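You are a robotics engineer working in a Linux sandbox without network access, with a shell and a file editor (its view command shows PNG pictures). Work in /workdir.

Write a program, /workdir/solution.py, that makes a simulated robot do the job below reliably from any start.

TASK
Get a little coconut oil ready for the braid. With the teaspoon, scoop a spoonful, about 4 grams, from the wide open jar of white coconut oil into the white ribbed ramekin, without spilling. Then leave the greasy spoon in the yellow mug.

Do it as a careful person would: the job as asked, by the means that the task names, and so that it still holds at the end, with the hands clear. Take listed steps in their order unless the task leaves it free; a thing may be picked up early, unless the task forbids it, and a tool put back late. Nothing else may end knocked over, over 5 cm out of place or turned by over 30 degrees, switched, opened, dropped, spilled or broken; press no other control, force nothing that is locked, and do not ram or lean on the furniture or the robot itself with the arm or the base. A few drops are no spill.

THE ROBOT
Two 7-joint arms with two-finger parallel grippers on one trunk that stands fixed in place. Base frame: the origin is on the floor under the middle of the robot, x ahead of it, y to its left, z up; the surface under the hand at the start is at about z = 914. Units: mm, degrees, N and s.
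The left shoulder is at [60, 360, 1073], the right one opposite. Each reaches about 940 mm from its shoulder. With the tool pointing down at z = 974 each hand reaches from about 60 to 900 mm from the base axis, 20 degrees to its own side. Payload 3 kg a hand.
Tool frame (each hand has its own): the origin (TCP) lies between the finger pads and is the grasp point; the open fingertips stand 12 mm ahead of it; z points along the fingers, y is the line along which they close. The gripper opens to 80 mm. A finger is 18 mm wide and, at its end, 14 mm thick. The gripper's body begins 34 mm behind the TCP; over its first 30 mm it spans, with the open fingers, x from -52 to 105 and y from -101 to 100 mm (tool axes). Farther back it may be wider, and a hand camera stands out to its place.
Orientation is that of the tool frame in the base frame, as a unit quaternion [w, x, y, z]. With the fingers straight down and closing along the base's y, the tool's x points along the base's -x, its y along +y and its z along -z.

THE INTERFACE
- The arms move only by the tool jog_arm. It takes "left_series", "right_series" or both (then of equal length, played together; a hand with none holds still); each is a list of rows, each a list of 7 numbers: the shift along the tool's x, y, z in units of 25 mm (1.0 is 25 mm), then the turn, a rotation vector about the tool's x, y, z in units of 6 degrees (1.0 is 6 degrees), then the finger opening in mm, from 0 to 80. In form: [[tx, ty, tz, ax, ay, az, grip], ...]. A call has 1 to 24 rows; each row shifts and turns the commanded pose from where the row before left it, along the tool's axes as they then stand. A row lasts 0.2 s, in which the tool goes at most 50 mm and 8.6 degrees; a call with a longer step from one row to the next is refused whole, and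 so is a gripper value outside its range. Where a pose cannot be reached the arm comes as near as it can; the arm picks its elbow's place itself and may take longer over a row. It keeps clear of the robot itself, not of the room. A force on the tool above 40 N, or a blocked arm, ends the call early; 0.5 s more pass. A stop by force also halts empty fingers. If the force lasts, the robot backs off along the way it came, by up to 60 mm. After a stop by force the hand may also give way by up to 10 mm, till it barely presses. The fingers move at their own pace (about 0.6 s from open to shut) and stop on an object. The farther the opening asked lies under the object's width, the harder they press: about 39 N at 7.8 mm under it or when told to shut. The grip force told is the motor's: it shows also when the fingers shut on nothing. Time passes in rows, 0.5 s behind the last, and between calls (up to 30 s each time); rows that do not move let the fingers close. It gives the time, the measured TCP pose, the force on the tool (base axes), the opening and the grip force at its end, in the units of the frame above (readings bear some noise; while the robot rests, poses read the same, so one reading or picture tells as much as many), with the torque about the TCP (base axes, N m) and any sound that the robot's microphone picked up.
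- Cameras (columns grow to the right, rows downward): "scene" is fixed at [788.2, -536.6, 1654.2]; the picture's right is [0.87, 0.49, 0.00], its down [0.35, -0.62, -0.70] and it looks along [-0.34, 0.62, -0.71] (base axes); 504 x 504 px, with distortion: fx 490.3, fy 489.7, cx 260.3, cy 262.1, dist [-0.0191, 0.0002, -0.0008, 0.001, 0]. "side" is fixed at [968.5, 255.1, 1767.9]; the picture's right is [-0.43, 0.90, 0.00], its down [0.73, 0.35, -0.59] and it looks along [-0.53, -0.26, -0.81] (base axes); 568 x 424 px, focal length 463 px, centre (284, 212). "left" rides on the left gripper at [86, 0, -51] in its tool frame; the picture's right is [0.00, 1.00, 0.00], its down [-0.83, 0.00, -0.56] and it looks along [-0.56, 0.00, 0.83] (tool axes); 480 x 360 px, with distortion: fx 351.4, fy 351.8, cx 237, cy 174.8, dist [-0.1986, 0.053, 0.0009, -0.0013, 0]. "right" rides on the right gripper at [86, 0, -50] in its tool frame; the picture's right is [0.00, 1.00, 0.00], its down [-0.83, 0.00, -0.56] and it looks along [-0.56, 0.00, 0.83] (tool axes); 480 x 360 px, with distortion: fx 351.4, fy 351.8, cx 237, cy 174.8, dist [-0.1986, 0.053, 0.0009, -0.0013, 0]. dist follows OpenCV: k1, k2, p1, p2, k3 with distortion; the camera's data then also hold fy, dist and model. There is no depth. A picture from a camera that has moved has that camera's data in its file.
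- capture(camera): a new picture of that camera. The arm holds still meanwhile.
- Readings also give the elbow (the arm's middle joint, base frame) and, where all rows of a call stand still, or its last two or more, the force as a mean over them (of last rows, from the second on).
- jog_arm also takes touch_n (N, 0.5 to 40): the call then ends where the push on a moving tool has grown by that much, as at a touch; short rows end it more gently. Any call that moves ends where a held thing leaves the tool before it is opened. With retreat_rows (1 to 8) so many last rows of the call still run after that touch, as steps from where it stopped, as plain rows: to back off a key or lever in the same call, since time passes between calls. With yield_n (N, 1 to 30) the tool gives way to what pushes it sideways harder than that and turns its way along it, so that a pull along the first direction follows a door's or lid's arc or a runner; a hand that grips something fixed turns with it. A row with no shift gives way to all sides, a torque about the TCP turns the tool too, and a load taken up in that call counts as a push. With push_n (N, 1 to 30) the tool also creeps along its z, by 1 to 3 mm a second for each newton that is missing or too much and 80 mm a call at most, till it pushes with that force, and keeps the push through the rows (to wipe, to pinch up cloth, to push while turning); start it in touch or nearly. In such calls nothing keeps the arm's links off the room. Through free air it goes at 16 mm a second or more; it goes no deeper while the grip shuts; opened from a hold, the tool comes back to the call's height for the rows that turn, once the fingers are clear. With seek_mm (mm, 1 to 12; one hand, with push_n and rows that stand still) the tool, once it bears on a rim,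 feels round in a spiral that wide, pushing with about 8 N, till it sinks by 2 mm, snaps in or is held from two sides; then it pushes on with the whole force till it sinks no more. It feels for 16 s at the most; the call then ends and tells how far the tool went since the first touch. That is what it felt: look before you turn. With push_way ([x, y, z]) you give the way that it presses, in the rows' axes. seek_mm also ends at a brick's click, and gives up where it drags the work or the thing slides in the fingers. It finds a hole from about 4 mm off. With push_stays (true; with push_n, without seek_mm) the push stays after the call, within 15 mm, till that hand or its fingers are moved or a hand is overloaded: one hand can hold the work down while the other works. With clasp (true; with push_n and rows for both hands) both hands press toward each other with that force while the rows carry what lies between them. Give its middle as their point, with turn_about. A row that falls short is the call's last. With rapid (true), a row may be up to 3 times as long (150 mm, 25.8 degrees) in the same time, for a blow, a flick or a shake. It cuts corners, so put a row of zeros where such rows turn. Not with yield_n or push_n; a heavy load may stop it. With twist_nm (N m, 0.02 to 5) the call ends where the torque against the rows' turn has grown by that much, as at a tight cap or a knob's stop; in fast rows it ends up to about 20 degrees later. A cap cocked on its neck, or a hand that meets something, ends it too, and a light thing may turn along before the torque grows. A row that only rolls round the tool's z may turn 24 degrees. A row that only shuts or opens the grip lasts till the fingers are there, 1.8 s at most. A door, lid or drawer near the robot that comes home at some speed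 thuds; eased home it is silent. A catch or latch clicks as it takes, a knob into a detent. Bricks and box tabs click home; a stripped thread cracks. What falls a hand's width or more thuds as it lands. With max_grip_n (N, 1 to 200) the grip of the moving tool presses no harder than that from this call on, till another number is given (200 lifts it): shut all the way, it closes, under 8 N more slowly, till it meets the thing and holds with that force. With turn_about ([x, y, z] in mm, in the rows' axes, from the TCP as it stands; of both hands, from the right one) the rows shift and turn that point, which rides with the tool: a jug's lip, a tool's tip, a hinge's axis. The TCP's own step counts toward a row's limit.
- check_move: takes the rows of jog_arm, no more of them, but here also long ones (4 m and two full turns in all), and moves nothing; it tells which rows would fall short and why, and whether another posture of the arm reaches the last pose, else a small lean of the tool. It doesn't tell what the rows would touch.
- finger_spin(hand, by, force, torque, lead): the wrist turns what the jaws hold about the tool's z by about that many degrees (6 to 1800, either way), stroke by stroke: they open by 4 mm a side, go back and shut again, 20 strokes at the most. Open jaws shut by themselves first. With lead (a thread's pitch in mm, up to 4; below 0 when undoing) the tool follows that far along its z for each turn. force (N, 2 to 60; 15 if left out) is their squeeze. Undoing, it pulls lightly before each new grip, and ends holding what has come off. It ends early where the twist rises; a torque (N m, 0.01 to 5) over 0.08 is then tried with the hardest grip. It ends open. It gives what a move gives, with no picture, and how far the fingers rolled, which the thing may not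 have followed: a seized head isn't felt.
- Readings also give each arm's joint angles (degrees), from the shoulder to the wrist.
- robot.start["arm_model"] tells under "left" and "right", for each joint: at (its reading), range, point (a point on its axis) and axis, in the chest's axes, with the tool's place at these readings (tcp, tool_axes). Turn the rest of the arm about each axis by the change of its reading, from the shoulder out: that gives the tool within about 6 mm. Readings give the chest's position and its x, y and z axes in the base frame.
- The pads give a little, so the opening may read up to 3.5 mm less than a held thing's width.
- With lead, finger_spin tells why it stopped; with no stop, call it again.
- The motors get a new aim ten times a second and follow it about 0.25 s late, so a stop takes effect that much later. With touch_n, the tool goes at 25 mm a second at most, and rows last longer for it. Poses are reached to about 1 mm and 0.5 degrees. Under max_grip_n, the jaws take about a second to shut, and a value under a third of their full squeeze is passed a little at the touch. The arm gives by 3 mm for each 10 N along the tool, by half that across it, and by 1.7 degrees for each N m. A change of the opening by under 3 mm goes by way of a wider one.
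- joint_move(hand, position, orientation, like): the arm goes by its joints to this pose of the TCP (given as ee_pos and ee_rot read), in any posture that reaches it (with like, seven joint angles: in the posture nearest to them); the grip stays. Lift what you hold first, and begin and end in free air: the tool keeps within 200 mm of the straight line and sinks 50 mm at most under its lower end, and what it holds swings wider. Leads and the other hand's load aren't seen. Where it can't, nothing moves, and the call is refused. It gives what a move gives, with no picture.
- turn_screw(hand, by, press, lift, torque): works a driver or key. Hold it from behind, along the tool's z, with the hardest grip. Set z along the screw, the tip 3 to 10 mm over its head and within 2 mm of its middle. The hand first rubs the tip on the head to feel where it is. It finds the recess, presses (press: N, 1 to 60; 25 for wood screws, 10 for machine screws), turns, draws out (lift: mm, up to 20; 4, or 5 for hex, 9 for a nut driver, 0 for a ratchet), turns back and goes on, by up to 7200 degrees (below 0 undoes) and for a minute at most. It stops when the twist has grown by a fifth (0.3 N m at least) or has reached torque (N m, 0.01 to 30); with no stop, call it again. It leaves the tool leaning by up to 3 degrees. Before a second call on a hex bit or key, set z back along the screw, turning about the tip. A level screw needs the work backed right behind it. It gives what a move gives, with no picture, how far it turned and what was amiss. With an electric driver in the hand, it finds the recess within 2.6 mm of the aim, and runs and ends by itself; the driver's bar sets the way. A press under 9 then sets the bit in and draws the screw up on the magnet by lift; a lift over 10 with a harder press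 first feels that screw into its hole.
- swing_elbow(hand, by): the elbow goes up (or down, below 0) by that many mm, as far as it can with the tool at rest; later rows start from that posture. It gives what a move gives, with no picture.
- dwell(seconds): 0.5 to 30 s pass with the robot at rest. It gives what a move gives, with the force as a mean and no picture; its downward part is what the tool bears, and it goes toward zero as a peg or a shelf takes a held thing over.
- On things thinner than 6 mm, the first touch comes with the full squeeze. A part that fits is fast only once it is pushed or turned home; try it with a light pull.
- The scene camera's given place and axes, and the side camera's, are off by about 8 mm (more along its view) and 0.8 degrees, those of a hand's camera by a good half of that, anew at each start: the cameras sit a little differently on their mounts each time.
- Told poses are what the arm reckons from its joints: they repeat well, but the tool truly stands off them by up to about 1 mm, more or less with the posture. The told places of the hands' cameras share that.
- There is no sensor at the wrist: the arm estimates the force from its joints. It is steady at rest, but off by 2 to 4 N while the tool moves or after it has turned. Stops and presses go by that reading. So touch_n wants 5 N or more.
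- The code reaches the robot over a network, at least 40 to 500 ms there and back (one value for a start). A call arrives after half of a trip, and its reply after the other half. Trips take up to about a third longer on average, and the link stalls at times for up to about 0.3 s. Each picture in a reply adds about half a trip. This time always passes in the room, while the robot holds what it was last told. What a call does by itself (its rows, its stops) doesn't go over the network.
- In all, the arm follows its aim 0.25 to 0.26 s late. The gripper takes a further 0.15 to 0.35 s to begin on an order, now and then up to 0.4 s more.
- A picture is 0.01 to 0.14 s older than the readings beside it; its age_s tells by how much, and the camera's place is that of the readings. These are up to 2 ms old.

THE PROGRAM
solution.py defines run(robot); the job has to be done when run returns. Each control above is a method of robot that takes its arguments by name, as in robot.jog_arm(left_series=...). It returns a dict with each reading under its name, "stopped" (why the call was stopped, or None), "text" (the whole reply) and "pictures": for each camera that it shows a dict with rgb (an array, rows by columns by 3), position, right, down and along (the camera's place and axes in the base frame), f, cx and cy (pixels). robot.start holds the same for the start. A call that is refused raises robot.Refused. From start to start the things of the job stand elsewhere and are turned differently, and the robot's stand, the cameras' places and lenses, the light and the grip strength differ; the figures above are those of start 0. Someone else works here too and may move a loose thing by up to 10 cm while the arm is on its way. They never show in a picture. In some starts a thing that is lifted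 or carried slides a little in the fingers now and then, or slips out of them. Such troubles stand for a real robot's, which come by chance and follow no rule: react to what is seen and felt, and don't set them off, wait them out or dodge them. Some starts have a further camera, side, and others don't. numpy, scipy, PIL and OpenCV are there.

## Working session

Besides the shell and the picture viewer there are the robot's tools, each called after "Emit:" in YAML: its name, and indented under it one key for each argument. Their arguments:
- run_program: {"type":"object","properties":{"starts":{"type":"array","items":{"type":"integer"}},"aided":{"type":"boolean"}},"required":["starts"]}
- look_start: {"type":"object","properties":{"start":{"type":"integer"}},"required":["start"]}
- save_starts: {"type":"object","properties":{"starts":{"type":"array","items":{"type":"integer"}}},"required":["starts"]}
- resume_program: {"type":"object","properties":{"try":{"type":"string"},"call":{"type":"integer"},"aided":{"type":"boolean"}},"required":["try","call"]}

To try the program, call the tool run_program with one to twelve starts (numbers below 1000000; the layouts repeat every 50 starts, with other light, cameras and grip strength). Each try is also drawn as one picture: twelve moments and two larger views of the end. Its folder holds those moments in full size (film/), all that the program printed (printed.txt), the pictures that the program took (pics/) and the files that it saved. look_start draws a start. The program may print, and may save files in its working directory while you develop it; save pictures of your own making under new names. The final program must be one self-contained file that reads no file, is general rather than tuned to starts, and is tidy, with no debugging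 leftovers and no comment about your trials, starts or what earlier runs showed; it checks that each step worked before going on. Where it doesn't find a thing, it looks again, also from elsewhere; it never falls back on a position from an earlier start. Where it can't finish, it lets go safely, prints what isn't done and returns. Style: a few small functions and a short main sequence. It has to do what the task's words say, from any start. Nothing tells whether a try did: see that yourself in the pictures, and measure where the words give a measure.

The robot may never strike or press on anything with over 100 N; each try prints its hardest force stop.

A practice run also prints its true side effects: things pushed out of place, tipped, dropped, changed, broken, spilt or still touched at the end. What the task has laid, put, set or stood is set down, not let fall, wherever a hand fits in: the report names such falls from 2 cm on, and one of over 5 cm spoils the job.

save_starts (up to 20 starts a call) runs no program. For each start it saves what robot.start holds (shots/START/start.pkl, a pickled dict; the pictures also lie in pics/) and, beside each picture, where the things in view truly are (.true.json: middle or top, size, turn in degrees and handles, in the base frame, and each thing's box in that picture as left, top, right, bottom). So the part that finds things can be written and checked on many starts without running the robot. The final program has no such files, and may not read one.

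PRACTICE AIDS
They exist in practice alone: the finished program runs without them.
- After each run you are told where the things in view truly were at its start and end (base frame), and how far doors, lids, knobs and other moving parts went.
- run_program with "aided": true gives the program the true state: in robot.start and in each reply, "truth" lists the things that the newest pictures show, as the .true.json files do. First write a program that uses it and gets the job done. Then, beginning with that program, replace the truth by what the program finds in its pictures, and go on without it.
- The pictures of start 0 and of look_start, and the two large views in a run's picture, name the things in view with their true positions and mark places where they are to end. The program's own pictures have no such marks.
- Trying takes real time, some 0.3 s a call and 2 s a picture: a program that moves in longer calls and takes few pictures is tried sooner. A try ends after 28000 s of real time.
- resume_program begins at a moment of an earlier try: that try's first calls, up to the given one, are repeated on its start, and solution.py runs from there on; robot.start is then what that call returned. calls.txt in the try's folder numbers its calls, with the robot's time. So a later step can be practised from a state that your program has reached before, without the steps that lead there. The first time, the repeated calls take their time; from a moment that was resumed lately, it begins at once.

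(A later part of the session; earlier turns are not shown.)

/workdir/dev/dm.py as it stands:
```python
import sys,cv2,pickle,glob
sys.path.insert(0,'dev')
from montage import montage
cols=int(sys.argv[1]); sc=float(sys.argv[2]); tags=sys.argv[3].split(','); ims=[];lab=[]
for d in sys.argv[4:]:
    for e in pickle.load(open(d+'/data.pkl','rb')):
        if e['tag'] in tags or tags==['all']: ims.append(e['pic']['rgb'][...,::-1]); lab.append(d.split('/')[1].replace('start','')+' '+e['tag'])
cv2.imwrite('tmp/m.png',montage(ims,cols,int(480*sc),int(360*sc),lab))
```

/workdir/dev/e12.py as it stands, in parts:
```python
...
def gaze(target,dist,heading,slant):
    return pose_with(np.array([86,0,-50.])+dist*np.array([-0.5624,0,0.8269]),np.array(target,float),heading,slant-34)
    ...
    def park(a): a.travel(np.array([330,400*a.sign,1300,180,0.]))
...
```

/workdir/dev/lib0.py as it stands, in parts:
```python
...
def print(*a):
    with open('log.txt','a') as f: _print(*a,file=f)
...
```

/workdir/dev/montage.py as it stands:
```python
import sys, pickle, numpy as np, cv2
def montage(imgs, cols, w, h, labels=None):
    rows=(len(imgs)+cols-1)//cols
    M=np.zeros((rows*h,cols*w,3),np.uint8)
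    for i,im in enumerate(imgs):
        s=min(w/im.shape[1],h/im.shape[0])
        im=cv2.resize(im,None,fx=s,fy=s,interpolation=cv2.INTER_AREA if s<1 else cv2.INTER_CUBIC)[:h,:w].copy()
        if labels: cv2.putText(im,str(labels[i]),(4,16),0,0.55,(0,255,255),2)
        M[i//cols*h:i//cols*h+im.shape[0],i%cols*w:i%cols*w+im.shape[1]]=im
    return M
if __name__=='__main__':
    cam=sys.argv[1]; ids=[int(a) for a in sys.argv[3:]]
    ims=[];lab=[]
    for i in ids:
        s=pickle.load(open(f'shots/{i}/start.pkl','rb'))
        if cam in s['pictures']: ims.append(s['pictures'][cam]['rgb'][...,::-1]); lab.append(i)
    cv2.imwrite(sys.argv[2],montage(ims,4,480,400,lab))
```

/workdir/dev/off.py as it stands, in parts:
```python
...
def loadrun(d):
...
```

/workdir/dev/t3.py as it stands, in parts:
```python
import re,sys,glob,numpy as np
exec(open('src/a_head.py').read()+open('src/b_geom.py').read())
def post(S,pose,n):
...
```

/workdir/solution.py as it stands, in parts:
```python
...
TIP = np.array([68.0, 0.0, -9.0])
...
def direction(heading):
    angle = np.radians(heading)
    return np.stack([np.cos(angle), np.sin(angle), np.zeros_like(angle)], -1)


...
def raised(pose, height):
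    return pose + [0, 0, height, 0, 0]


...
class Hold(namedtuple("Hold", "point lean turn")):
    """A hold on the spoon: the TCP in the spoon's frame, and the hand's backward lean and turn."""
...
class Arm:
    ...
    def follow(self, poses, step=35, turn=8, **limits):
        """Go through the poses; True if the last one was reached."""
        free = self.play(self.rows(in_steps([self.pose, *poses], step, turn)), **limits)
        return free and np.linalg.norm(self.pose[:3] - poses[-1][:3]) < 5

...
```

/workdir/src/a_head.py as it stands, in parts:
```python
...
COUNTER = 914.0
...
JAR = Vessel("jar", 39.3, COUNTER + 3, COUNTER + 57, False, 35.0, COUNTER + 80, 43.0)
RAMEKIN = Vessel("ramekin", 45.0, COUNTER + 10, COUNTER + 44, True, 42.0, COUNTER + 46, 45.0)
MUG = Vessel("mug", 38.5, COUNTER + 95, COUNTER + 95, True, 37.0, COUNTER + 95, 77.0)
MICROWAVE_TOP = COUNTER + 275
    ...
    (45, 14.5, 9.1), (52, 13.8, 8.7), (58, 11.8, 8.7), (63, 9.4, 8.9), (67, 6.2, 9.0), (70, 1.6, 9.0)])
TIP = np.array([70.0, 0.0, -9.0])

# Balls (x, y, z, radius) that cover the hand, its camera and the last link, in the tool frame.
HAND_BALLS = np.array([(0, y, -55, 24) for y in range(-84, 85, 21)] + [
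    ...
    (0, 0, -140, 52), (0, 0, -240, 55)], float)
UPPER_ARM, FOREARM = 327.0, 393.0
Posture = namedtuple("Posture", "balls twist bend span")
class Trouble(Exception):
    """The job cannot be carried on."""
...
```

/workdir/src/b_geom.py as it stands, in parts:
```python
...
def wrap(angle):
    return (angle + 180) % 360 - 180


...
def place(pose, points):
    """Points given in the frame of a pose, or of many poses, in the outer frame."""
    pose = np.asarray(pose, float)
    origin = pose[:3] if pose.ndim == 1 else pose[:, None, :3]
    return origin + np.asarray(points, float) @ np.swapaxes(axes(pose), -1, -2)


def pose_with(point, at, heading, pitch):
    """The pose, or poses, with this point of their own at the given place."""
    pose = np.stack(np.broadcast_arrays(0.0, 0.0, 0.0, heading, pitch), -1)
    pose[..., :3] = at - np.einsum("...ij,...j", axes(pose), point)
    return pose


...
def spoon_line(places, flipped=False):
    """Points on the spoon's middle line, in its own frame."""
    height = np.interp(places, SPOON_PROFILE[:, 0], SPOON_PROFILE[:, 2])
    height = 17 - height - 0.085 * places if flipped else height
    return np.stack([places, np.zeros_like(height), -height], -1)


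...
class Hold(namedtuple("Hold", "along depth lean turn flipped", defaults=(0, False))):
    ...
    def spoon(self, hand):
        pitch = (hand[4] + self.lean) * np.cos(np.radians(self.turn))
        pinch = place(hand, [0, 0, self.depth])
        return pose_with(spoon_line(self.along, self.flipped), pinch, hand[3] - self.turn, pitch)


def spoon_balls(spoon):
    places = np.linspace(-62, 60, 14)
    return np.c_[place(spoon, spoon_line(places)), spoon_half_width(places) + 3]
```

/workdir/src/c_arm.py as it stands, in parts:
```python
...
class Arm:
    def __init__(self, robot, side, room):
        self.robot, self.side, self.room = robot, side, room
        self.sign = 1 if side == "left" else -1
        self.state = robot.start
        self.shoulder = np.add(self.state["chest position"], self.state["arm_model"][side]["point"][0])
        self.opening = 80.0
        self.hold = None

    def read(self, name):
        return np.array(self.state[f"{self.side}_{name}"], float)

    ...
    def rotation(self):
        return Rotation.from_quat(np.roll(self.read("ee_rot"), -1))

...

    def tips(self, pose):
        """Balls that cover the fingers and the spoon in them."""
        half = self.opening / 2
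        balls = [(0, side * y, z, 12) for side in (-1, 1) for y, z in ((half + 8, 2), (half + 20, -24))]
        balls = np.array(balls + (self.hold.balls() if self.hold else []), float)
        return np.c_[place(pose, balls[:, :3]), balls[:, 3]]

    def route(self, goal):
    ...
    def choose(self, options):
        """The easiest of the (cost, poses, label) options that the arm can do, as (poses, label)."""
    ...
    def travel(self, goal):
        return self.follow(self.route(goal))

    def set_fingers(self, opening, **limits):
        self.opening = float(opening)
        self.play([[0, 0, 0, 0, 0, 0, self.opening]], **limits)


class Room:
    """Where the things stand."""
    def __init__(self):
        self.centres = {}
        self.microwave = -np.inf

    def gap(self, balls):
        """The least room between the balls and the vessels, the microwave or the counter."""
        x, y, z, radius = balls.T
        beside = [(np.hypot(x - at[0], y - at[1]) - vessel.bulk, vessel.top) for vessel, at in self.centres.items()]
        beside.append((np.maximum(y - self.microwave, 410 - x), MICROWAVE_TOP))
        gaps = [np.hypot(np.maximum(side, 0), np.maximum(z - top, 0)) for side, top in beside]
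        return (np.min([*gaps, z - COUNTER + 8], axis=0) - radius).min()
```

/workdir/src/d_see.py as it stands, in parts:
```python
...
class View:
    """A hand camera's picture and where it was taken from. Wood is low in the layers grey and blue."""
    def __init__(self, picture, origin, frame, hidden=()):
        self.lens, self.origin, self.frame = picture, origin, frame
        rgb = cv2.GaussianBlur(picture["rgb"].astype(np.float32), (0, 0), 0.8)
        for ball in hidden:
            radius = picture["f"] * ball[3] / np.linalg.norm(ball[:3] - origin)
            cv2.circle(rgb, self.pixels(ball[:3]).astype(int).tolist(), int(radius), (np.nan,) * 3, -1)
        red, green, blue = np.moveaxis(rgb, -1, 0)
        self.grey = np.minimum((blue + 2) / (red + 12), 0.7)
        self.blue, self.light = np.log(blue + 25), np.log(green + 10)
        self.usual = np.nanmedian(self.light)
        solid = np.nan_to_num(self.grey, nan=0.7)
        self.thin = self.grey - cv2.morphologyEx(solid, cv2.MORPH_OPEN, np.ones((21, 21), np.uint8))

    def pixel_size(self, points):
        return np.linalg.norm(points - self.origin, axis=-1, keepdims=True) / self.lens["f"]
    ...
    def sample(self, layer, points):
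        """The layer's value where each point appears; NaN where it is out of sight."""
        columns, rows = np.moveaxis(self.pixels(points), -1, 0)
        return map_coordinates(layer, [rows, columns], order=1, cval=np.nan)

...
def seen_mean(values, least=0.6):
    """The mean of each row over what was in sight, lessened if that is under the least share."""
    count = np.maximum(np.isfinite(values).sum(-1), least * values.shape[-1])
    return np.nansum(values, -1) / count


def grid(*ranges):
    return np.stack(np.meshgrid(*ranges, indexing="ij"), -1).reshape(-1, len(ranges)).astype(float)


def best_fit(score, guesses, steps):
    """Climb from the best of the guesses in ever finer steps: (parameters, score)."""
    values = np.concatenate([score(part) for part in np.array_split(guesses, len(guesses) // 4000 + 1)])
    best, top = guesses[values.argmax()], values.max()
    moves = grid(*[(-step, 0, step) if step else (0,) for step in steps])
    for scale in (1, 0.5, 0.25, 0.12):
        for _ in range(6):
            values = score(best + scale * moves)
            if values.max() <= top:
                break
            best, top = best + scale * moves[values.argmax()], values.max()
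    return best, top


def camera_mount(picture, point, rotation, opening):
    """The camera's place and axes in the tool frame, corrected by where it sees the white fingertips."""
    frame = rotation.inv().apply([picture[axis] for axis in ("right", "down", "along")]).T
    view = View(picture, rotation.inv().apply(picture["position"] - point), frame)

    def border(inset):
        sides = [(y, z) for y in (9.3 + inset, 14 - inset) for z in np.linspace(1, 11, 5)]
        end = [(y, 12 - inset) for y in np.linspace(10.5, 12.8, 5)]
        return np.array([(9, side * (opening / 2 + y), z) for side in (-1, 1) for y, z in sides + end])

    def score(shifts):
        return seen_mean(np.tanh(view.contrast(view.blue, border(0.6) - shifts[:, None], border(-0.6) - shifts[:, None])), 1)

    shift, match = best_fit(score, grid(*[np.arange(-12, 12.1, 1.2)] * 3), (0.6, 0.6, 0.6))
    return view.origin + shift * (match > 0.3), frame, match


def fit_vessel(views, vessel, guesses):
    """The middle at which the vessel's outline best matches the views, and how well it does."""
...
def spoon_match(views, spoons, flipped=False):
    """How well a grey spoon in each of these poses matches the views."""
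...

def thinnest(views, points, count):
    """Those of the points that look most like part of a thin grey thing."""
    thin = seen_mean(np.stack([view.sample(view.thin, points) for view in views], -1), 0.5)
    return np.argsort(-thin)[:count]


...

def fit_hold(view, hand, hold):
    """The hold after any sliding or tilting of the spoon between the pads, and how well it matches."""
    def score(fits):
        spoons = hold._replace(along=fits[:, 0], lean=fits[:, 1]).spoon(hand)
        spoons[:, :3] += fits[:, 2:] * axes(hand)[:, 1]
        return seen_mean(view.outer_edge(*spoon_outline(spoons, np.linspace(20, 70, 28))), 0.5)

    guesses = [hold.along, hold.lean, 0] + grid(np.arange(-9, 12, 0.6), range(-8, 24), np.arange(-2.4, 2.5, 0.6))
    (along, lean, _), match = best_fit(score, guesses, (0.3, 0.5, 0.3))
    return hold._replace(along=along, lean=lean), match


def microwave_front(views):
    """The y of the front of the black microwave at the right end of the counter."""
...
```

View /workdir/tmp/m.png

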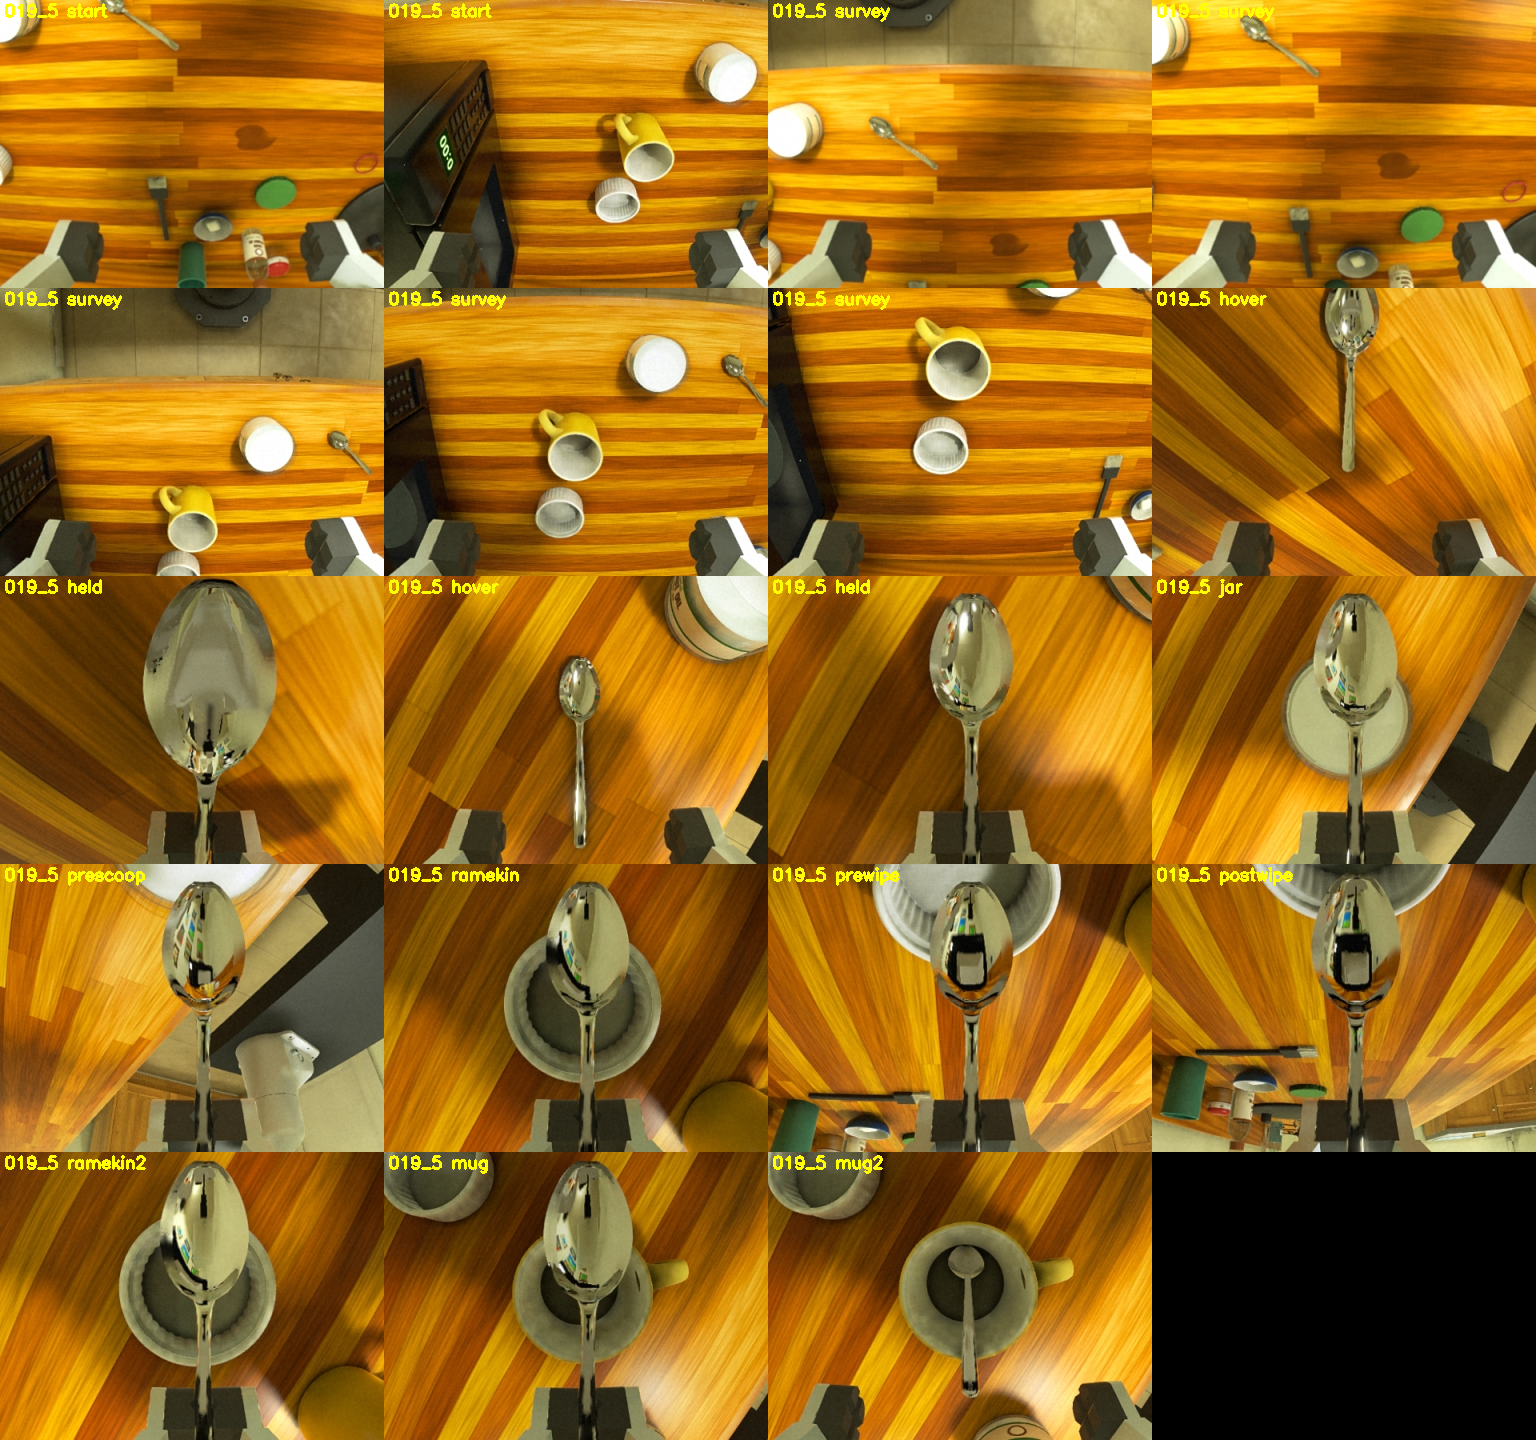

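```bash
cd /workdir && cat dev/t8.py dev/t9.py dev/t12.py; for r in runs/019_start3 runs/018_start3 runs/019_start12; do echo $r; grep -v "^  *[0-9]* [lr] .* $" $r/log.txt | cut -c1-200 | tail -12; done; grep -n "left the tool" runs/00*/printed.txt | cut -c1-250 | head
```

```text
exec(open('dev/off.py').read())
ims=[]
for d in sys.argv[1:]:
    D=loadrun(d); E=[e for e in D if e['tag']=='survey' and e['side']=='left']; V=[e['view'] for e in E]
    t=E[-1]['truth']['teaspoon']; t0=time.time()
    sp,m=fit_lying_spoon(V,grid(range(350,850,4),range(-50,600,4))); print(d,'survey',sp[:2]-t['centre'][:2],round(wrap(sp[3]-t['yaw']),1),round(m,2),round(time.time()-t0,1),'brush',*fit_lying_spoon(V,grid(range(820,1100,4),range(50,230,4))))
    for e in D:
        t=e['truth'].get('teaspoon')
        if e['tag']=='hover':
            G=t['centre'][:2]+grid(range(-150,150,4),range(-150,150,4))
            sp,m=fit_lying_spoon([e['view']],G); print('  hover',sp[:2]-t['centre'][:2],round(wrap(sp[3]-t['yaw']),1),round(m,2),'flipped',round(fit_lying_spoon([e['view']],G,True)[1],2))
        elif e.get('hold') and e['hold'].lean==35:
            t0=time.time(); h,m=fit_hold(e['bare'],e['hand'],e['hold']); sp=h.spoon(e['hand'])
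            print('  ',e['tag'],np.array([h.along,h.lean]),round(m,2),'err',(place(sp,[0,0,-7])-t['centre'])@axes(sp),round(sp[4]-t['tilt'],1),round(time.time()-t0,1))
exec(open('dev/off.py').read())
E=[e for d in sys.argv[1:] for e in loadrun(d) if e.get('hold') and e['hold'].lean==35]
for W,G,B in ((1.5,6,0.6),(1.5,12,0.6),(2,10,0.6),(2,10,1),(2,20,0.6)):
    A=[]
    for e in E:
        t=e['truth']['teaspoon']; t0=time.time(); h,m=fit_hold(e['bare'],e['hand'],e['hold']); sp=h.spoon(e['hand'])
        A.append([h.along,sp[4]-t['tilt'],m*10])
    print(W,G,B,time.time()-t0); print(np.array(A).T)
exec(open('dev/off.py').read())
import json
np.set_printoptions(precision=2)
for i in range(20):
    s=pickle.load(open(f'shots/{i}/start.pkl','rb')); side='left'
    T={t['name']:t for t in json.load(open(f'shots/{i}/pics/000_left.true.json'))['things']}
    R=Rotation.from_quat(np.roll(s[side+'_ee_rot'],-1)); p=np.array(s[side+'_ee_pos'])
    o,F,m=camera_mount(s['pictures'][side],p,R,80); v=View(s['pictures'][side],p+R.apply(o),R.as_matrix()@F); out=[]
    for n in ('oil brush','teaspoon'):
        if n in T:
            sp,m=fit_lying_spoon([v],T[n]['centre'][:2]+grid(range(-70,70,4),range(-50,50,4)))
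            line=place(sp,spoon_line(np.linspace(-60,0,12))); side_=place(sp,spoon_line(np.linspace(-60,0,12))+[0,12,0])
            out.append(f"{n} {m:.2f} {np.nanmedian(v.sample(v.light,line))-v.usual:.2f} {np.nanmedian(v.contrast(v.light,line,side_)):.2f}")
    print(i,out)
runs/019_start3
jobs inf 48.54
direct left inf
relay left Hold(point=array([-10. ,  -0. , -13.2]), lean=0, turn=180) [590.0, 120.0, 914.0, 330.0, 0.0]
  24 l 40.9 8 [582, 124, 948] [150, 0] w 0.0 F [0, 1, 0] q [24, 13, 1, 121, 0, 46, -6] stopped in row 8 (left hand): the held thing left the tool; the commanded pose is now the measured one
LOST
runs/018_start3
runs/019_start12
jobs 215.71 147.02
direct left 215.71
scoop 40
wipe 50
  45 check left hand would fall short: row 1, 2, 3, 4 (row 1: the arm is stretched; short by 9.0 mm and 21.0 degrees; another posture of the arm reaches the last pose)
  46 check left hand would fall short: row 1, 2, 3 (row 1: the arm is stretched; short by 10.0 mm and 23.0 degrees; another posture of the arm reaches the last pose)
  47 check left hand would fall short: row 1, 2, 3 (row 1: the arm is stretched; short by 10.0 mm and 25.0 degrees; another posture of the arm reaches the last pose)
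  48 check left hand would fall short: row 1, 2, 3, 4 (row 1: the arm is stretched; short by 9.0 mm and 18.0 degrees; another posture of the arm reaches the last pose)
  49 check left hand would fall short: row 1, 2, 3, 4 (row 1: the arm is stretched; short by 5.0 mm and 13.0 degrees; another posture of the arm reaches the last pose)
  50 check left hand would fall short: row 1, 2, 3, 4 (row 1: the arm is stretched; short by 7.0 mm and 13.0 degrees; another posture of the arm reaches the last pose)
stow None
runs/003_start0/printed.txt:6:STOP stopped in row 10 (left hand): the held thing left the tool; the commanded pose is now the measured one
runs/004_start0/printed.txt:31:STOP stopped in row 2 (left hand): the held thing left the tool; the commanded pose is now the measured one
runs/005_start0/printed.txt:13:STOP stopped in row 7 (left hand): the held thing left the tool; the commanded pose is now the measured one
runs/005_start0/printed.txt:21:STOP stopped in row 9 (left hand): the held thing left the tool; the commanded pose is now the measured one
```

```bash
cd /workdir && python - <<'E'
import re
def sub(f,a,b):
    s=open(f).read(); assert s.count(a)==1,(f,a,s.count(a)); open(f,'w').write(s.replace(a,b))
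sub('src/c_arm.py','''        self.opening = 80.0
        self.hold = None
''','''        self.opening, self.hold = 80.0, None
        self.mount = camera_mount(self.state["pictures"][side], self.read("ee_pos"), self.rotation, self.read("width"))
''')
sub('src/c_arm.py','''    def tips(self, pose):
        """Balls that cover the fingers and the spoon in them."""
        half = self.opening / 2
        balls = [(0, side * y, z, 12) for side in (-1, 1) for y, z in ((half + 8, 2), (half + 20, -24))]
        balls = np.array(balls + (self.hold.balls() if self.hold else []), float)
        return np.c_[place(pose, balls[:, :3]), balls[:, 3]]
''','''    def tips(self, pose, with_spoon=True):
        """Balls that cover the fingers and the spoon in them."""
        balls = finger_balls(pose, max(self.opening, self.read("width")))
        return np.vstack([balls, spoon_balls(self.hold.spoon(pose))]) if self.hold and with_spoon else balls

    def view(self, hide_spoon=True):
        origin, frame = self.mount
        return View(self.robot.capture(camera=self.side)["pictures"][self.side],
                    self.read("ee_pos") + self.rotation.apply(origin), self.rotation.as_matrix() @ frame,
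                    self.tips(self.pose, hide_spoon))
''')
sub('src/c_arm.py','''    def set_fingers(self''','''    def park(self):
        self.travel(np.array([330, 400 * self.sign, 1300, 180, 0.0]))

    def approach(self, options):
        """Go to the start of the easiest option, if need be by way of an easy posture: (poses, label)."""
        for _ in range(2):
            poses, label = self.choose(options)
            if poses is not None and self.travel(poses[0]):
                return poses, label
            self.travel(np.array([540, 120 * self.sign, 1080, 180, -10.0]))
        raise Trouble(f"the {self.side} arm cannot reach its work")

    def look_at(self, target, distance, headings=range(0, 360, 15)):
        self.approach([(2 * slant, [gaze(target, distance, heading, slant)], None)
                       for heading in headings for slant in (5, 20, 35)])
        return self.view()

    def set_fingers(self''')
sub('src/c_arm.py','''        beside = [(np.hypot(x - at[0], y - at[1]) - vessel.bulk, vessel.top) for vessel, at in self.centres.items()]
        beside.append((np.maximum(y - self.microwave, 410 - x), MICROWAVE_TOP))
''','''        beside = [(np.maximum(y - self.microwave, 410 - x), MICROWAVE_TOP)]
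        for vessel, at in self.centres.items():
            beside.append((np.hypot(x - at[0], y - at[1]) - (vessel.ring + 2 if tight else vessel.bulk), vessel.top))
''')
sub('src/c_arm.py','''    def gap(self, balls):''','''    def free_spots(self, spots, but=None):
        """Those of the spots that no vessel, save the named one, takes up."""
        for vessel, centre in self.centres.items():
            if vessel is not but:
                spots = spots[np.linalg.norm(spots - centre, axis=1) > 70]
        return spots

    def gap(self, balls, tight=False):''')
sub('src/c_arm.py','self.microwave = -np.inf','self.microwave = -250.0')
sub('src/b_geom.py','''def spoon_balls(spoon):''','''def gaze(target, distance, heading, slant):
    """The hand's pose from which its camera looks at the target, slanted from straight down."""
    return pose_with(CAMERA + distance * SIGHT, np.asarray(target, float), heading, slant - 34)


def finger_balls(hand, opening):
    centres = [(0, side * (opening / 2 + y), z) for side in (-1, 1) for y, z in ((8, 2), (20, -24))]
    return np.c_[place(hand, centres), np.full(4, 13)]


def spoon_balls(spoon):''')
sub('src/a_head.py','''UPPER_ARM, FOREARM''','''CAMERA, SIGHT = np.array([86.0, 0, -50]), np.array([-0.5624, 0, 0.8269])
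UPPER_ARM, FOREARM''')
sub('src/d_see.py','''return view.origin + shift * (match > 0.3), frame, match''','''return view.origin + shift * (match > 0.3), frame''')
s=open('src/d_see.py').read()
i=s.index('def thinnest'); j=s.index('def fit_hold')
s=s[:i]+'''def fit_spoon(views, spots, lying=True):
    """The spoon with its handle over one of the spots, lying on the counter or else propped up."""
    heights, pitches, along = ([6], [0], -30.0) if lying else (range(24, 132, 4), range(-20, 71, 10), -55.0)
    spots = np.vstack([np.c_[spots, np.full(len(spots), COUNTER + height)] for height in heights])
    thin = seen_mean(np.stack([view.sample(view.thin, spots) for view in views], -1), 0.5 if lying else 1)
    index, heading, pitch = grid(np.argsort(-thin)[:250 if lying else 60], range(0, 360, 4), pitches).T
    fits = []
    for flipped in (False, True):
        guesses = pose_with(spoon_line(along, flipped), spots[index.astype(int)], heading, pitch)
        pose, match = best_fit(lambda spoons: spoon_match(views, spoons, flipped), guesses,
                               (2, 2, 0, 2, 0) if lying else (2, 2, 2, 2, 3))
        fits.append(Spoon(match, pose, flipped, lying))
    return max(fits, key=lambda fit: fit.match)


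'''+s[j:]
s=s.replace('''        self.thin = self.grey - cv2.morphologyEx(solid, cv2.MORPH_OPEN, np.ones((21, 21), np.uint8))
''','''        self.thin = self.grey - cv2.morphologyEx(solid, cv2.MORPH_OPEN, np.ones((21, 21), np.uint8))
        self.thin *= self.light > cv2.blur(np.nan_to_num(self.light, nan=self.usual), (21, 21)) - 0.1
''')
s=s.replace('''def best_fit(''','''def around(centre, reach, step=4):
    return centre[:2] + grid(*[np.arange(-reach, reach + 1, step)] * 2)


def best_fit(''')
open('src/d_see.py','w').write(s)
sub('src/a_head.py','''TIP = np.array([70.0, 0.0, -9.0])
''','''TIP = np.array([70.0, 0.0, -9.0])
Spoon = namedtuple("Spoon", "match pose flipped lying")
''')
E
sed -i 's/o,F=M\[e\[.side.\]\]\[:2\]/o,F=M[e["side"]][:2]/' dev/off.py
cat > dev/t13.py <<'E'
exec(open('dev/off.py').read())
for d in sys.argv[1:]:
    D=loadrun(d); E=[e for e in D if e['tag']=='survey']; V=[e['view'] for e in E]; e=E[-1]; room=Room()
    for v in (MUG,RAMEKIN,JAR):
        t0=time.time(); c,m=fit_vessel(V,v,room.free_spots(grid(range(330,900,5),range(-430,300,5)))); room.centres[v]=c
        print(d,v.name,c-centre(e,v),round(m,2),round(time.time()-t0,1),'others',[round(fit_vessel(V,v,around(centre(e,w),40))[1],2) for w in (MUG,RAMEKIN,JAR) if w is not v])
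    t=e['truth']['teaspoon']; t0=time.time()
    s=fit_spoon(V,grid(range(350,1000,4),range(-430,600,4))); print(d,'spoon',s.pose[:2]-t['centre'][:2],round(wrap(s.pose[3]-t['yaw']),1),round(s.match,2),s.flipped,round(time.time()-t0,1))
E
python dev/t13.py runs/019*
```

```text
runs/019_start12 mug [-2.9 -3.2] 0.65 2.3 others [np.float64(0.42), np.float64(0.35)]
runs/019_start12 ramekin [-1.3 -2.7] 0.94 2.1 others [np.float64(0.42), np.float64(0.56)]
runs/019_start12 jar [-2.7 -4. ] 0.68 1.2 others [np.float64(0.31), np.float64(0.44)]
runs/019_start12 spoon [-3.  -3.9] 0.2 0.86 False 6.1
runs/019_start3 mug [-58.1 195.2] 0.49 2.8 others [np.float64(0.42), np.float64(0.49)]
runs/019_start3 ramekin [ 0.5 -0.5] 0.97 1.7 others [np.float64(0.27), np.float64(0.62)]
runs/019_start3 jar [  68.8 -219.7] 0.21 1.0 others [np.float64(0.21), np.float64(0.52)]
runs/019_start3 spoon [-1.3 -1.9] 1.0 0.84 False 5.7
runs/019_start5 mug [-0.8 -2.1] 0.88 1.9 others [np.float64(0.43), np.float64(0.34)]
runs/019_start5 ramekin [ 0.8 -1.7] 0.79 1.8 others [np.float64(0.44), np.float64(0.54)]
runs/019_start5 jar [ 1.  -3.5] 0.63 1.0 others [np.float64(0.28), np.float64(0.66)]
runs/019_start5 spoon [352.6   8.1] -46.7 0.54 False 5.4
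runs/019_start6 mug [0.7 1.3] 0.79 1.6 others [np.float64(0.49), np.float64(0.4)]
runs/019_start6 ramekin [1.7 0.3] 0.85 1.6 others [np.float64(0.28), np.float64(0.67)]
runs/019_start6 jar [ 2.  -0.2] 0.82 0.9 others [np.float64(0.28), np.float64(0.68)]
runs/019_start6 spoon [ 0.1 -2.5] 0.8 0.86 False 5.9
```

```bash
cd /workdir && python dev/dm.py 5 0.65 survey runs/019_start3 runs/019_start12 runs/019_start6
```

```text
(no output)
```

View /workdir/tmp/m.png

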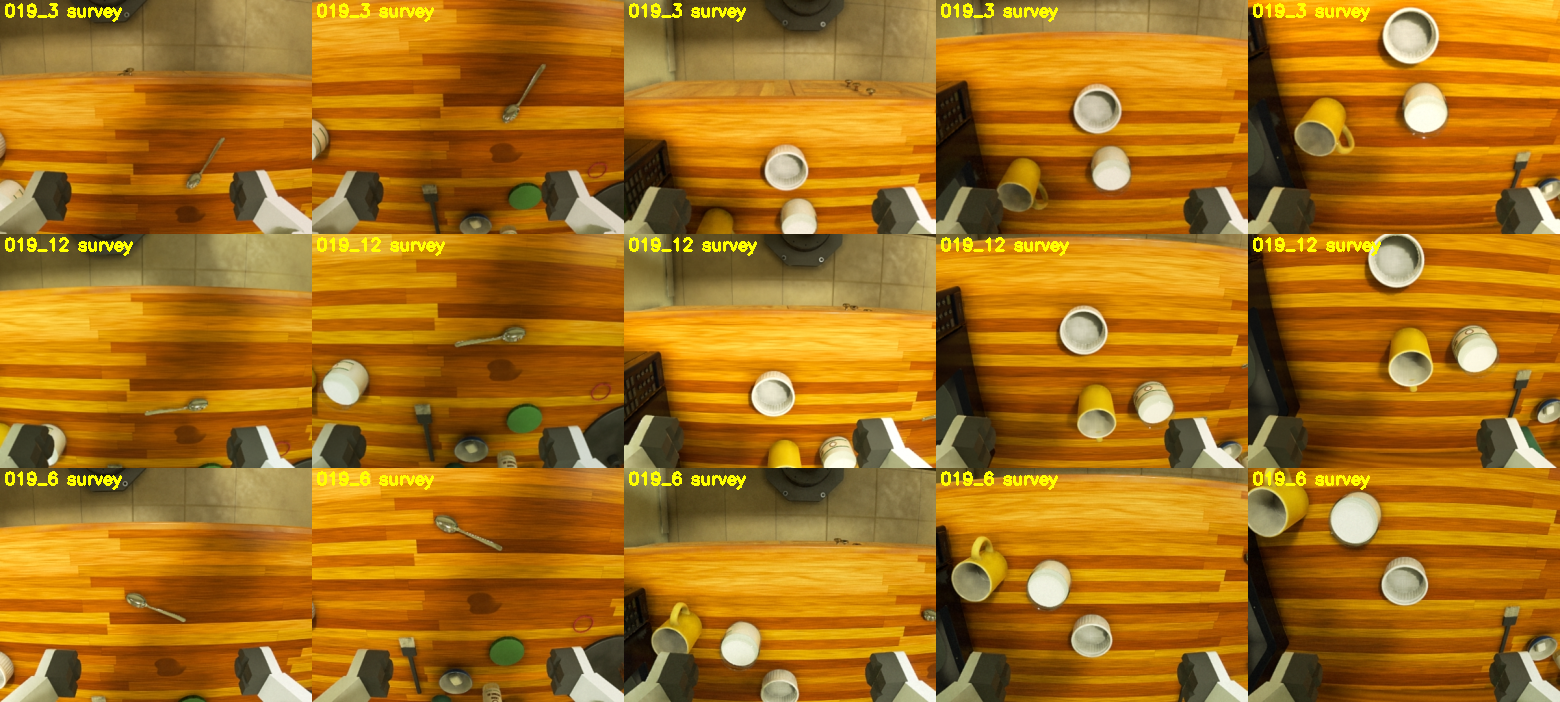

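```bash
cd /workdir && sed -i '/self.thin \*= self.light/d' src/d_see.py && cat > src/e_job.py <<'E'
# ---------------------------------------------------------------- handling the spoon

class Cook:
    """Both arms, of which one works at a time, and what they know of the things."""

    def __init__(self, robot):
        self.room = Room()
        self.arms = [Arm(robot, side, self.room) for side in ("left", "right")]
        self.arm = self.spoon = None
        self.served = 0.0

    def use(self, arm):
        if arm is not self.arm:
            self.arms[arm.sign > 0].park()
        self.arm = arm
        return arm

    def survey(self):
        """Find all the things, looking again from other sides until each one is clearly seen."""
        counter = grid(range(340, 880, 4), range(-440, 580, 4))
        for heading in (180, 150, 210):
            views = []
            for arm, y, stops in ((self.arms[0], 280, (520, 680)), (self.arms[1], -150, (480, 620, 760))):
                for x in stops:
                    self.use(arm).travel(gaze([x, y, COUNTER], 480, heading, (x - 220) / 18))
                    views.append(arm.view())
            self.room.centres, self.room.microwave, matches = {}, microwave_front(views) + 6, []
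            for vessel in (RAMEKIN, JAR, MUG):
                spots = self.room.free_spots(counter[counter[:, 1] < 250])
                self.room.centres[vessel], match = fit_vessel(views, vessel, spots)
                matches.append(match)
            self.spoon = fit_spoon(views, counter[counter[:, 0] < 820])
            if min(matches) > 0.3 and self.spoon.match > 0.5:
                return
        raise Trouble("the spoon, the jar, the ramekin and the mug are not all to be seen")

    def locate(self, vessel):
        """Look at the vessel from close by, until it is where it was last seen."""
        match = 1
        for _ in range(5):
            known = self.room.centres[vessel]
            view = self.arm.look_at([*known, vessel.top], 160 if match > 0.3 else 320)
            centre, match = fit_vessel([view], vessel, self.room.free_spots(around(known, 130, 3), vessel))
            if match > 0.3:
                self.room.centres[vessel] = centre
                if np.linalg.norm(centre - known) < 15:
                    return view
        raise Trouble(f"the {vessel.name} is not to be seen")

    def find_spoon(self, near):
        """Look for the spoon round a place from several sides, and failing that everywhere."""
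        arm, views = self.arm, []
        arm.hold = None
        arm.follow([raised(arm.pose, 100)])
        arm.opening = 80.0
        for heading in (180, 180 - 80 * arm.sign, 180 + 60 * arm.sign):
            views.append(arm.look_at([*near[:2], COUNTER + 30], 300, (heading - 15, heading, heading + 15)))
        self.spoon = fit_spoon(views, around(near, 200))
        if self.spoon.match < 0.6:
            self.spoon = max(self.spoon, fit_spoon(views, around(near, 140), lying=False), key=lambda fit: fit.match)
        if self.spoon.match < 0.3:
            self.survey()

    def strokes(self, hold, vessel, path):
        """The ways, one for each heading, to lead the spoon's tip along a path in a vessel."""
        floor = np.r_[self.room.centres[vessel], COUNTER]
        return [(0, [hold.hand(pose_with(TIP, floor + ahead * direction(heading) + [0, 0, height], heading, pitch))
                     for ahead, height, pitch in path], heading) for heading in np.arange(0.0, 360, 10)]

    def worker(self):
        """The arm that does the work at the three vessels most easily."""
        def effort(arm):
            return sum(min(1000, *(arm.effort(poses) for _, poses, _ in self.strokes(WORK_HOLD, vessel, path)))
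                       for vessel, path in ((JAR, SCOOP), (RAMEKIN, WIPE), (MUG, STOW))) + 100 * arm.sign
        return min(self.arms, key=effort)

    def grasps(self, worker):
        """The ways to take hold of the spoon where it is."""
        spoon, options = self.spoon, []
        for along, lean, turn in product((-12, -30, -45, -58), (35, 18, 0), (0, 180)):
            height = place(spoon.pose, spoon_line(along, spoon.flipped))[2] - COUNTER
            room_below = (height - 1 - 9 * np.sin(np.radians(lean))) / np.cos(np.radians(lean))
            hold = Hold(along, max(4, 12 - room_below), lean, turn, spoon.flipped)
            hand = hold.hand(spoon.pose)
            if self.room.gap(finger_balls(hand, 24), tight=True) > -3:
                cost = 0 if worker and self.fit_for_work(hold) else 200 - 3 * along
                options.append((cost, [raised(hand, 100), hand], hold))
        return options

    def fit_for_work(self, hold):
        return self.spoon.lying and hold._replace(depth=0) == WORK_HOLD._replace(depth=0)

    def grasp(self, arm, options):
        """Close the fingers on the spoon; False if it has moved from where it was seen."""
        arm.opening = 60.0
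        (_, hand), hold = arm.approach(options)
        views = []
        for height in (20, 0):
            if self.spoon.lying:
                views.append(arm.view())
                seen = fit_spoon(views[-1:], around(self.spoon.pose, 160, 3))
                if seen.match < 0.45:
                    raise SpoonLost
                known, self.spoon = self.spoon, seen
                change = hold.hand(seen.pose) - hand
                change[3] = wrap(change[3])
                if np.abs(change).max() > 12 or seen.flipped != known.flipped:
                    return False
                hand = hand + change
            arm.opening = 24.0
            arm.follow([raised(hand, height)], step=25 if height else 5, **({} if height else {"touch_n": 6}))
        arm.hold = hold
        arm.set_fingers(0)
        return True

    def lay_down(self, worker):
        """Lay the spoon on a free part of the counter, turned so that the worker can take it well."""
        arm, options = self.arm, []
        for x, y, heading in product((540, 600), range(-40, 281, 40), range(0, 360, 30)):
            spoon = np.array([x, y, COUNTER, heading, 0])
            if self.room.gap(spoon_balls(raised(spoon, 45))) > 35:
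                way = np.linalg.norm(spoon[:2] - self.room.centres[JAR]) + np.linalg.norm(spoon[:2] - arm.pose[:2])
                hand = arm.hold.hand(spoon)
                options.append((worker.effort([WORK_HOLD.hand(spoon)]) + 0.1 * way, [raised(hand, 20), hand], spoon))
        poses, spoon = arm.approach(options)
        arm.follow(poses[1:], step=5, touch_n=6)
        self.spoon, arm.hold = Spoon(1, spoon, arm.hold.flipped, True), None
        arm.set_fingers(24)
        arm.follow([raised(arm.pose, 80)])

    def take_spoon(self):
        """Get the spoon into the working hand, by way of the counter if it lies awkwardly."""
        worker = self.worker()
        for _ in range(8):
            options = {arm: self.grasps(arm is worker) for arm in self.arms}
            arm = min(self.arms, key=lambda a: min([cost + a.effort(poses) for cost, poses, _ in options[a]] + [np.inf])
                      + 20 * (a is not self.arm))
            if self.grasp(self.use(arm), options[arm]):
                arm.follow([raised(arm.pose, 20)])
                if arm is worker and self.fit_for_work(arm.hold):
                    return
                self.lay_down(worker)
        raise Trouble("the spoon cannot be taken up")

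    def with_spoon(self, step):
        """Do the step with the spoon in hand, taking it up again whenever it slips away."""
        for _ in range(8):
            try:
                if not self.arm.hold:
                    self.take_spoon()
                return step(self)
            except SpoonLost:
                self.find_spoon(self.arm.pose)
        raise Trouble("the spoon keeps slipping out of the fingers")

    def check_hold(self):
        arm = self.arm
        view = arm.view(hide_spoon=False)
        hold, match = fit_hold(view, arm.pose, arm.hold)
        if match > 0.45:
            arm.hold = hold
        return view

    def begin_stroke(self, vessel, path):
        """Bring the spoon to the start of the path, and give the hand's poses for the rest of it."""
        self.locate(vessel)
        self.check_hold()
        poses, _ = self.arm.approach(self.strokes(self.arm.hold, vessel, path))
        return poses[1:]


E
cat > src/f_main.py <<'E'
# ---------------------------------------------------------------- the job

# The path of the spoon's tip in each vessel: ahead of its middle, above the counter, spoon's pitch.
SCOOP = [(-10, 96, 50), (-11, 60, 55), (6, 30, 55), (21, 25, 51), (33, 30, 44), (33, 45, 33), (31, 60, 22),
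         (28, 76, 15), (26, 100, 15)]
WIPE = [(20, 75, 50), (20, 22, 70), (20, 5, 70), (-15, 5, 70), (-15, 36, 70), (0, 75, 60)]
STOW = [(5, 120, 65), (26, 12, 60)]
WORK_HOLD = Hold(along=-12, depth=8, lean=35)


def serve_oil(cook):
    poses = cook.begin_stroke(JAR, SCOOP)
    cook.arm.follow(poses[:1], step=12)
    cook.arm.follow(poses[1:], step=4.5, turn=3.5)
    poses = cook.begin_stroke(RAMEKIN, WIPE)
    cook.arm.follow(poses[:1], step=12)
    cook.arm.follow(poses[1:3], step=4)
    cook.arm.follow(poses[3:], step=12)


def stow_spoon(cook):
    arm = cook.arm
    arm.follow(cook.begin_stroke(MUG, STOW), step=12)
    arm.hold = None
    arm.set_fingers(20)
    back = np.r_[place(arm.pose, [0, 0, -30]), arm.pose[3:]]
    arm.follow([back, raised(back, 80)], step=12)
    arm.opening = 80.0
    cook.locate(MUG)


def run(robot):
    cook = Cook(robot)
    try:
        cook.survey()
        cook.with_spoon(serve_oil)
        cook.with_spoon(stow_spoon)
    except Trouble as trouble:
        print(f"Not done: {trouble}.")
    cook.arm.park()
E
cat > dev/dbg1.py <<'E'

import json, pickle, traceback, time as _time
_print=print
def _fmt(v):
    if isinstance(v,np.ndarray): return np.round(v,1).tolist()
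    if isinstance(v,(float,np.floating)): return round(float(v),2)
    if isinstance(v,Vessel): return v.name
    if isinstance(v,Arm): return v.side
    if isinstance(v,tuple): return tuple(_fmt(x) for x in v)
    if isinstance(v,list): return f'[{len(v)}]'
    if isinstance(v,(str,int,bool,np.bool_,type(None))): return v
    return type(v).__name__
def log(*a):
    with open('log.txt','a') as f: _print(*[v if isinstance(v,list) else _fmt(v) for v in a],file=f)
DATA=[]; SPY=[None]; TAG=['start']
class Spy:
    def __init__(s,robot):
        s._r=robot; s.start=robot.start; s.Refused=robot.Refused; s.truth={}; s.n=0; s.t=0; s._note(robot.start); SPY[0]=s
    def _note(s,r):
        for t in r.get('truth',[]):
            o=s.truth.get(t['name'])
            if o and t['name']!='teaspoon' and 'centre' in t and np.abs(np.subtract(o['centre'],t['centre'])).max()>2: log('MOVED',t['name'],o['centre'],t['centre'])
            s.truth[t['name']]=t
    def __getattr__(s,name):
        def call(**kw):
            r=getattr(s._r,name)(**kw); s._note(r); s.n+=1
            side='left' if 'left_series' in kw else 'right'
            if name=='jog_arm':
                s.t=r['time_s']
                q=r[side+'_ee_rot']; e=Rotation.from_quat([*q[1:],q[0]]).as_euler('ZYX',degrees=True)
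                log('   ',s.n,side[0],r['time_s'],len(kw[side+'_series']),[round(v) for v in r[side+'_ee_pos']],[round(v) for v in e[:2]],'w',r[side+'_width'],'F',[round(v) for v in r[side+'_wrist_force']],'q',[round(v) for v in r[side+'_joint angles']])
                if r['stopped']: log('STOP',s.n,r['stopped'][:110])
                for k in r:
                    if 'sound' in k or 'heard' in k: log('SOUND',k,str(r[k]))
            elif name=='check_move':
                if 'fall short' in r['text']: log('  check',s.n,r['text'][:160])
            return r
        return call
    def centre(s,v):
        t=s.truth.get({'jar':'coconut oil jar','ramekin':'oil dish','mug':'mug'}[v.name])
        if not t: return np.zeros(2)
        c=np.array(t['centre'][:2])
        return c-18.5*direction(float(t['yaw']))[:2] if v.name=='mug' else c
    def spoon(s):
        t=s.truth.get('teaspoon'); return t and f"true {t['centre']} yaw {t['yaw']} tilt {t.get('tilt')}"
def _wrap(name,after):
    f=globals()[name]
    def g(*a,**k):
        r=f(*a,**k); after(r,*a,**k); return r
    globals()[name]=g
_wrap('fit_vessel',lambda r,views,v,g: log(' vessel',v,r[0],'match',r[1],'err',r[0]-SPY[0].centre(v)))
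_wrap('fit_spoon',lambda r,*a,**k: log(' spoon',r,'mid',place(r.pose,[0,0,-7]),SPY[0].spoon()))
_wrap('fit_hold',lambda r,view,hand,hold: log(' hold',r[0][:3],'match',r[1],'mid',place(r[0].spoon(hand),[0,0,-7]),r[0].spoon(hand)[3:],SPY[0].spoon()))
def _trace(owner,name):
    f=getattr(owner,name) if owner else globals()[name]
    def g(*a,**k):
        log('>',name,*[_fmt(v) for v in a[1:]],'call',SPY[0].n); TAG.append(name+''.join('_'+v.name for v in a if isinstance(v,Vessel)))
        try: return f(*a,**k)
        finally: TAG.pop()
    setattr(owner,name,g) if owner else globals().update({name:g})
for _n in 'survey locate find_spoon grasp lay_down check_hold turn_over drag_clear serve_oil stow_spoon scoop wipe weigh let_go'.split():
    if hasattr(Cook,_n): _trace(Cook,_n)
    elif _n in globals(): _trace(None,_n)
_view=Arm.view
def _rec(a,pic,tag): DATA.append(dict(tag=tag,n=SPY[0].n,side=a.side,pic=pic,pos=a.read('ee_pos'),rot=a.read('ee_rot'),width=a.read('width'),truth=dict(SPY[0].truth),hold=a.hold and tuple(a.hold),centres={v.name:c for v,c in a.room.centres.items()}))
def _v(a,*p,**k):
    v=_view(a,*p,**k); _rec(a,v.lens,TAG[-1]); return v
Arm.view=_v
_init=Arm.__init__
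def _i(a,*p): _init(a,*p); _rec(a,a.state['pictures'][a.side],'start')
Arm.__init__=_i
_choose=Arm.choose
def _c(a,o):
    r=_choose(a,o)
    if r[0] is None or r[1] is not None: log(' chose',a,r[1],'effort',r[0] is not None and a.effort(r[0]))
    return r
Arm.choose=_c
_run=run
def run(robot):
    try: _run(Spy(robot))
    except Exception: log(traceback.format_exc()); raise
    finally: log('END',SPY[0].t,SPY[0].spoon()); pickle.dump(DATA,open('data.pkl','wb'))
E
cat > dev/dry.py <<'E'
SCOOP=[(r,max(z,72) if i<5 else max(z,90),p) for i,(r,z,p) in enumerate([(min(r,20),z,p) for r,z,p in SCOOP])]
E
cat src/*.py dev/dbg1.py dev/dry.py > solution.py && python -c "import solution"
```

```text
(no output)
```

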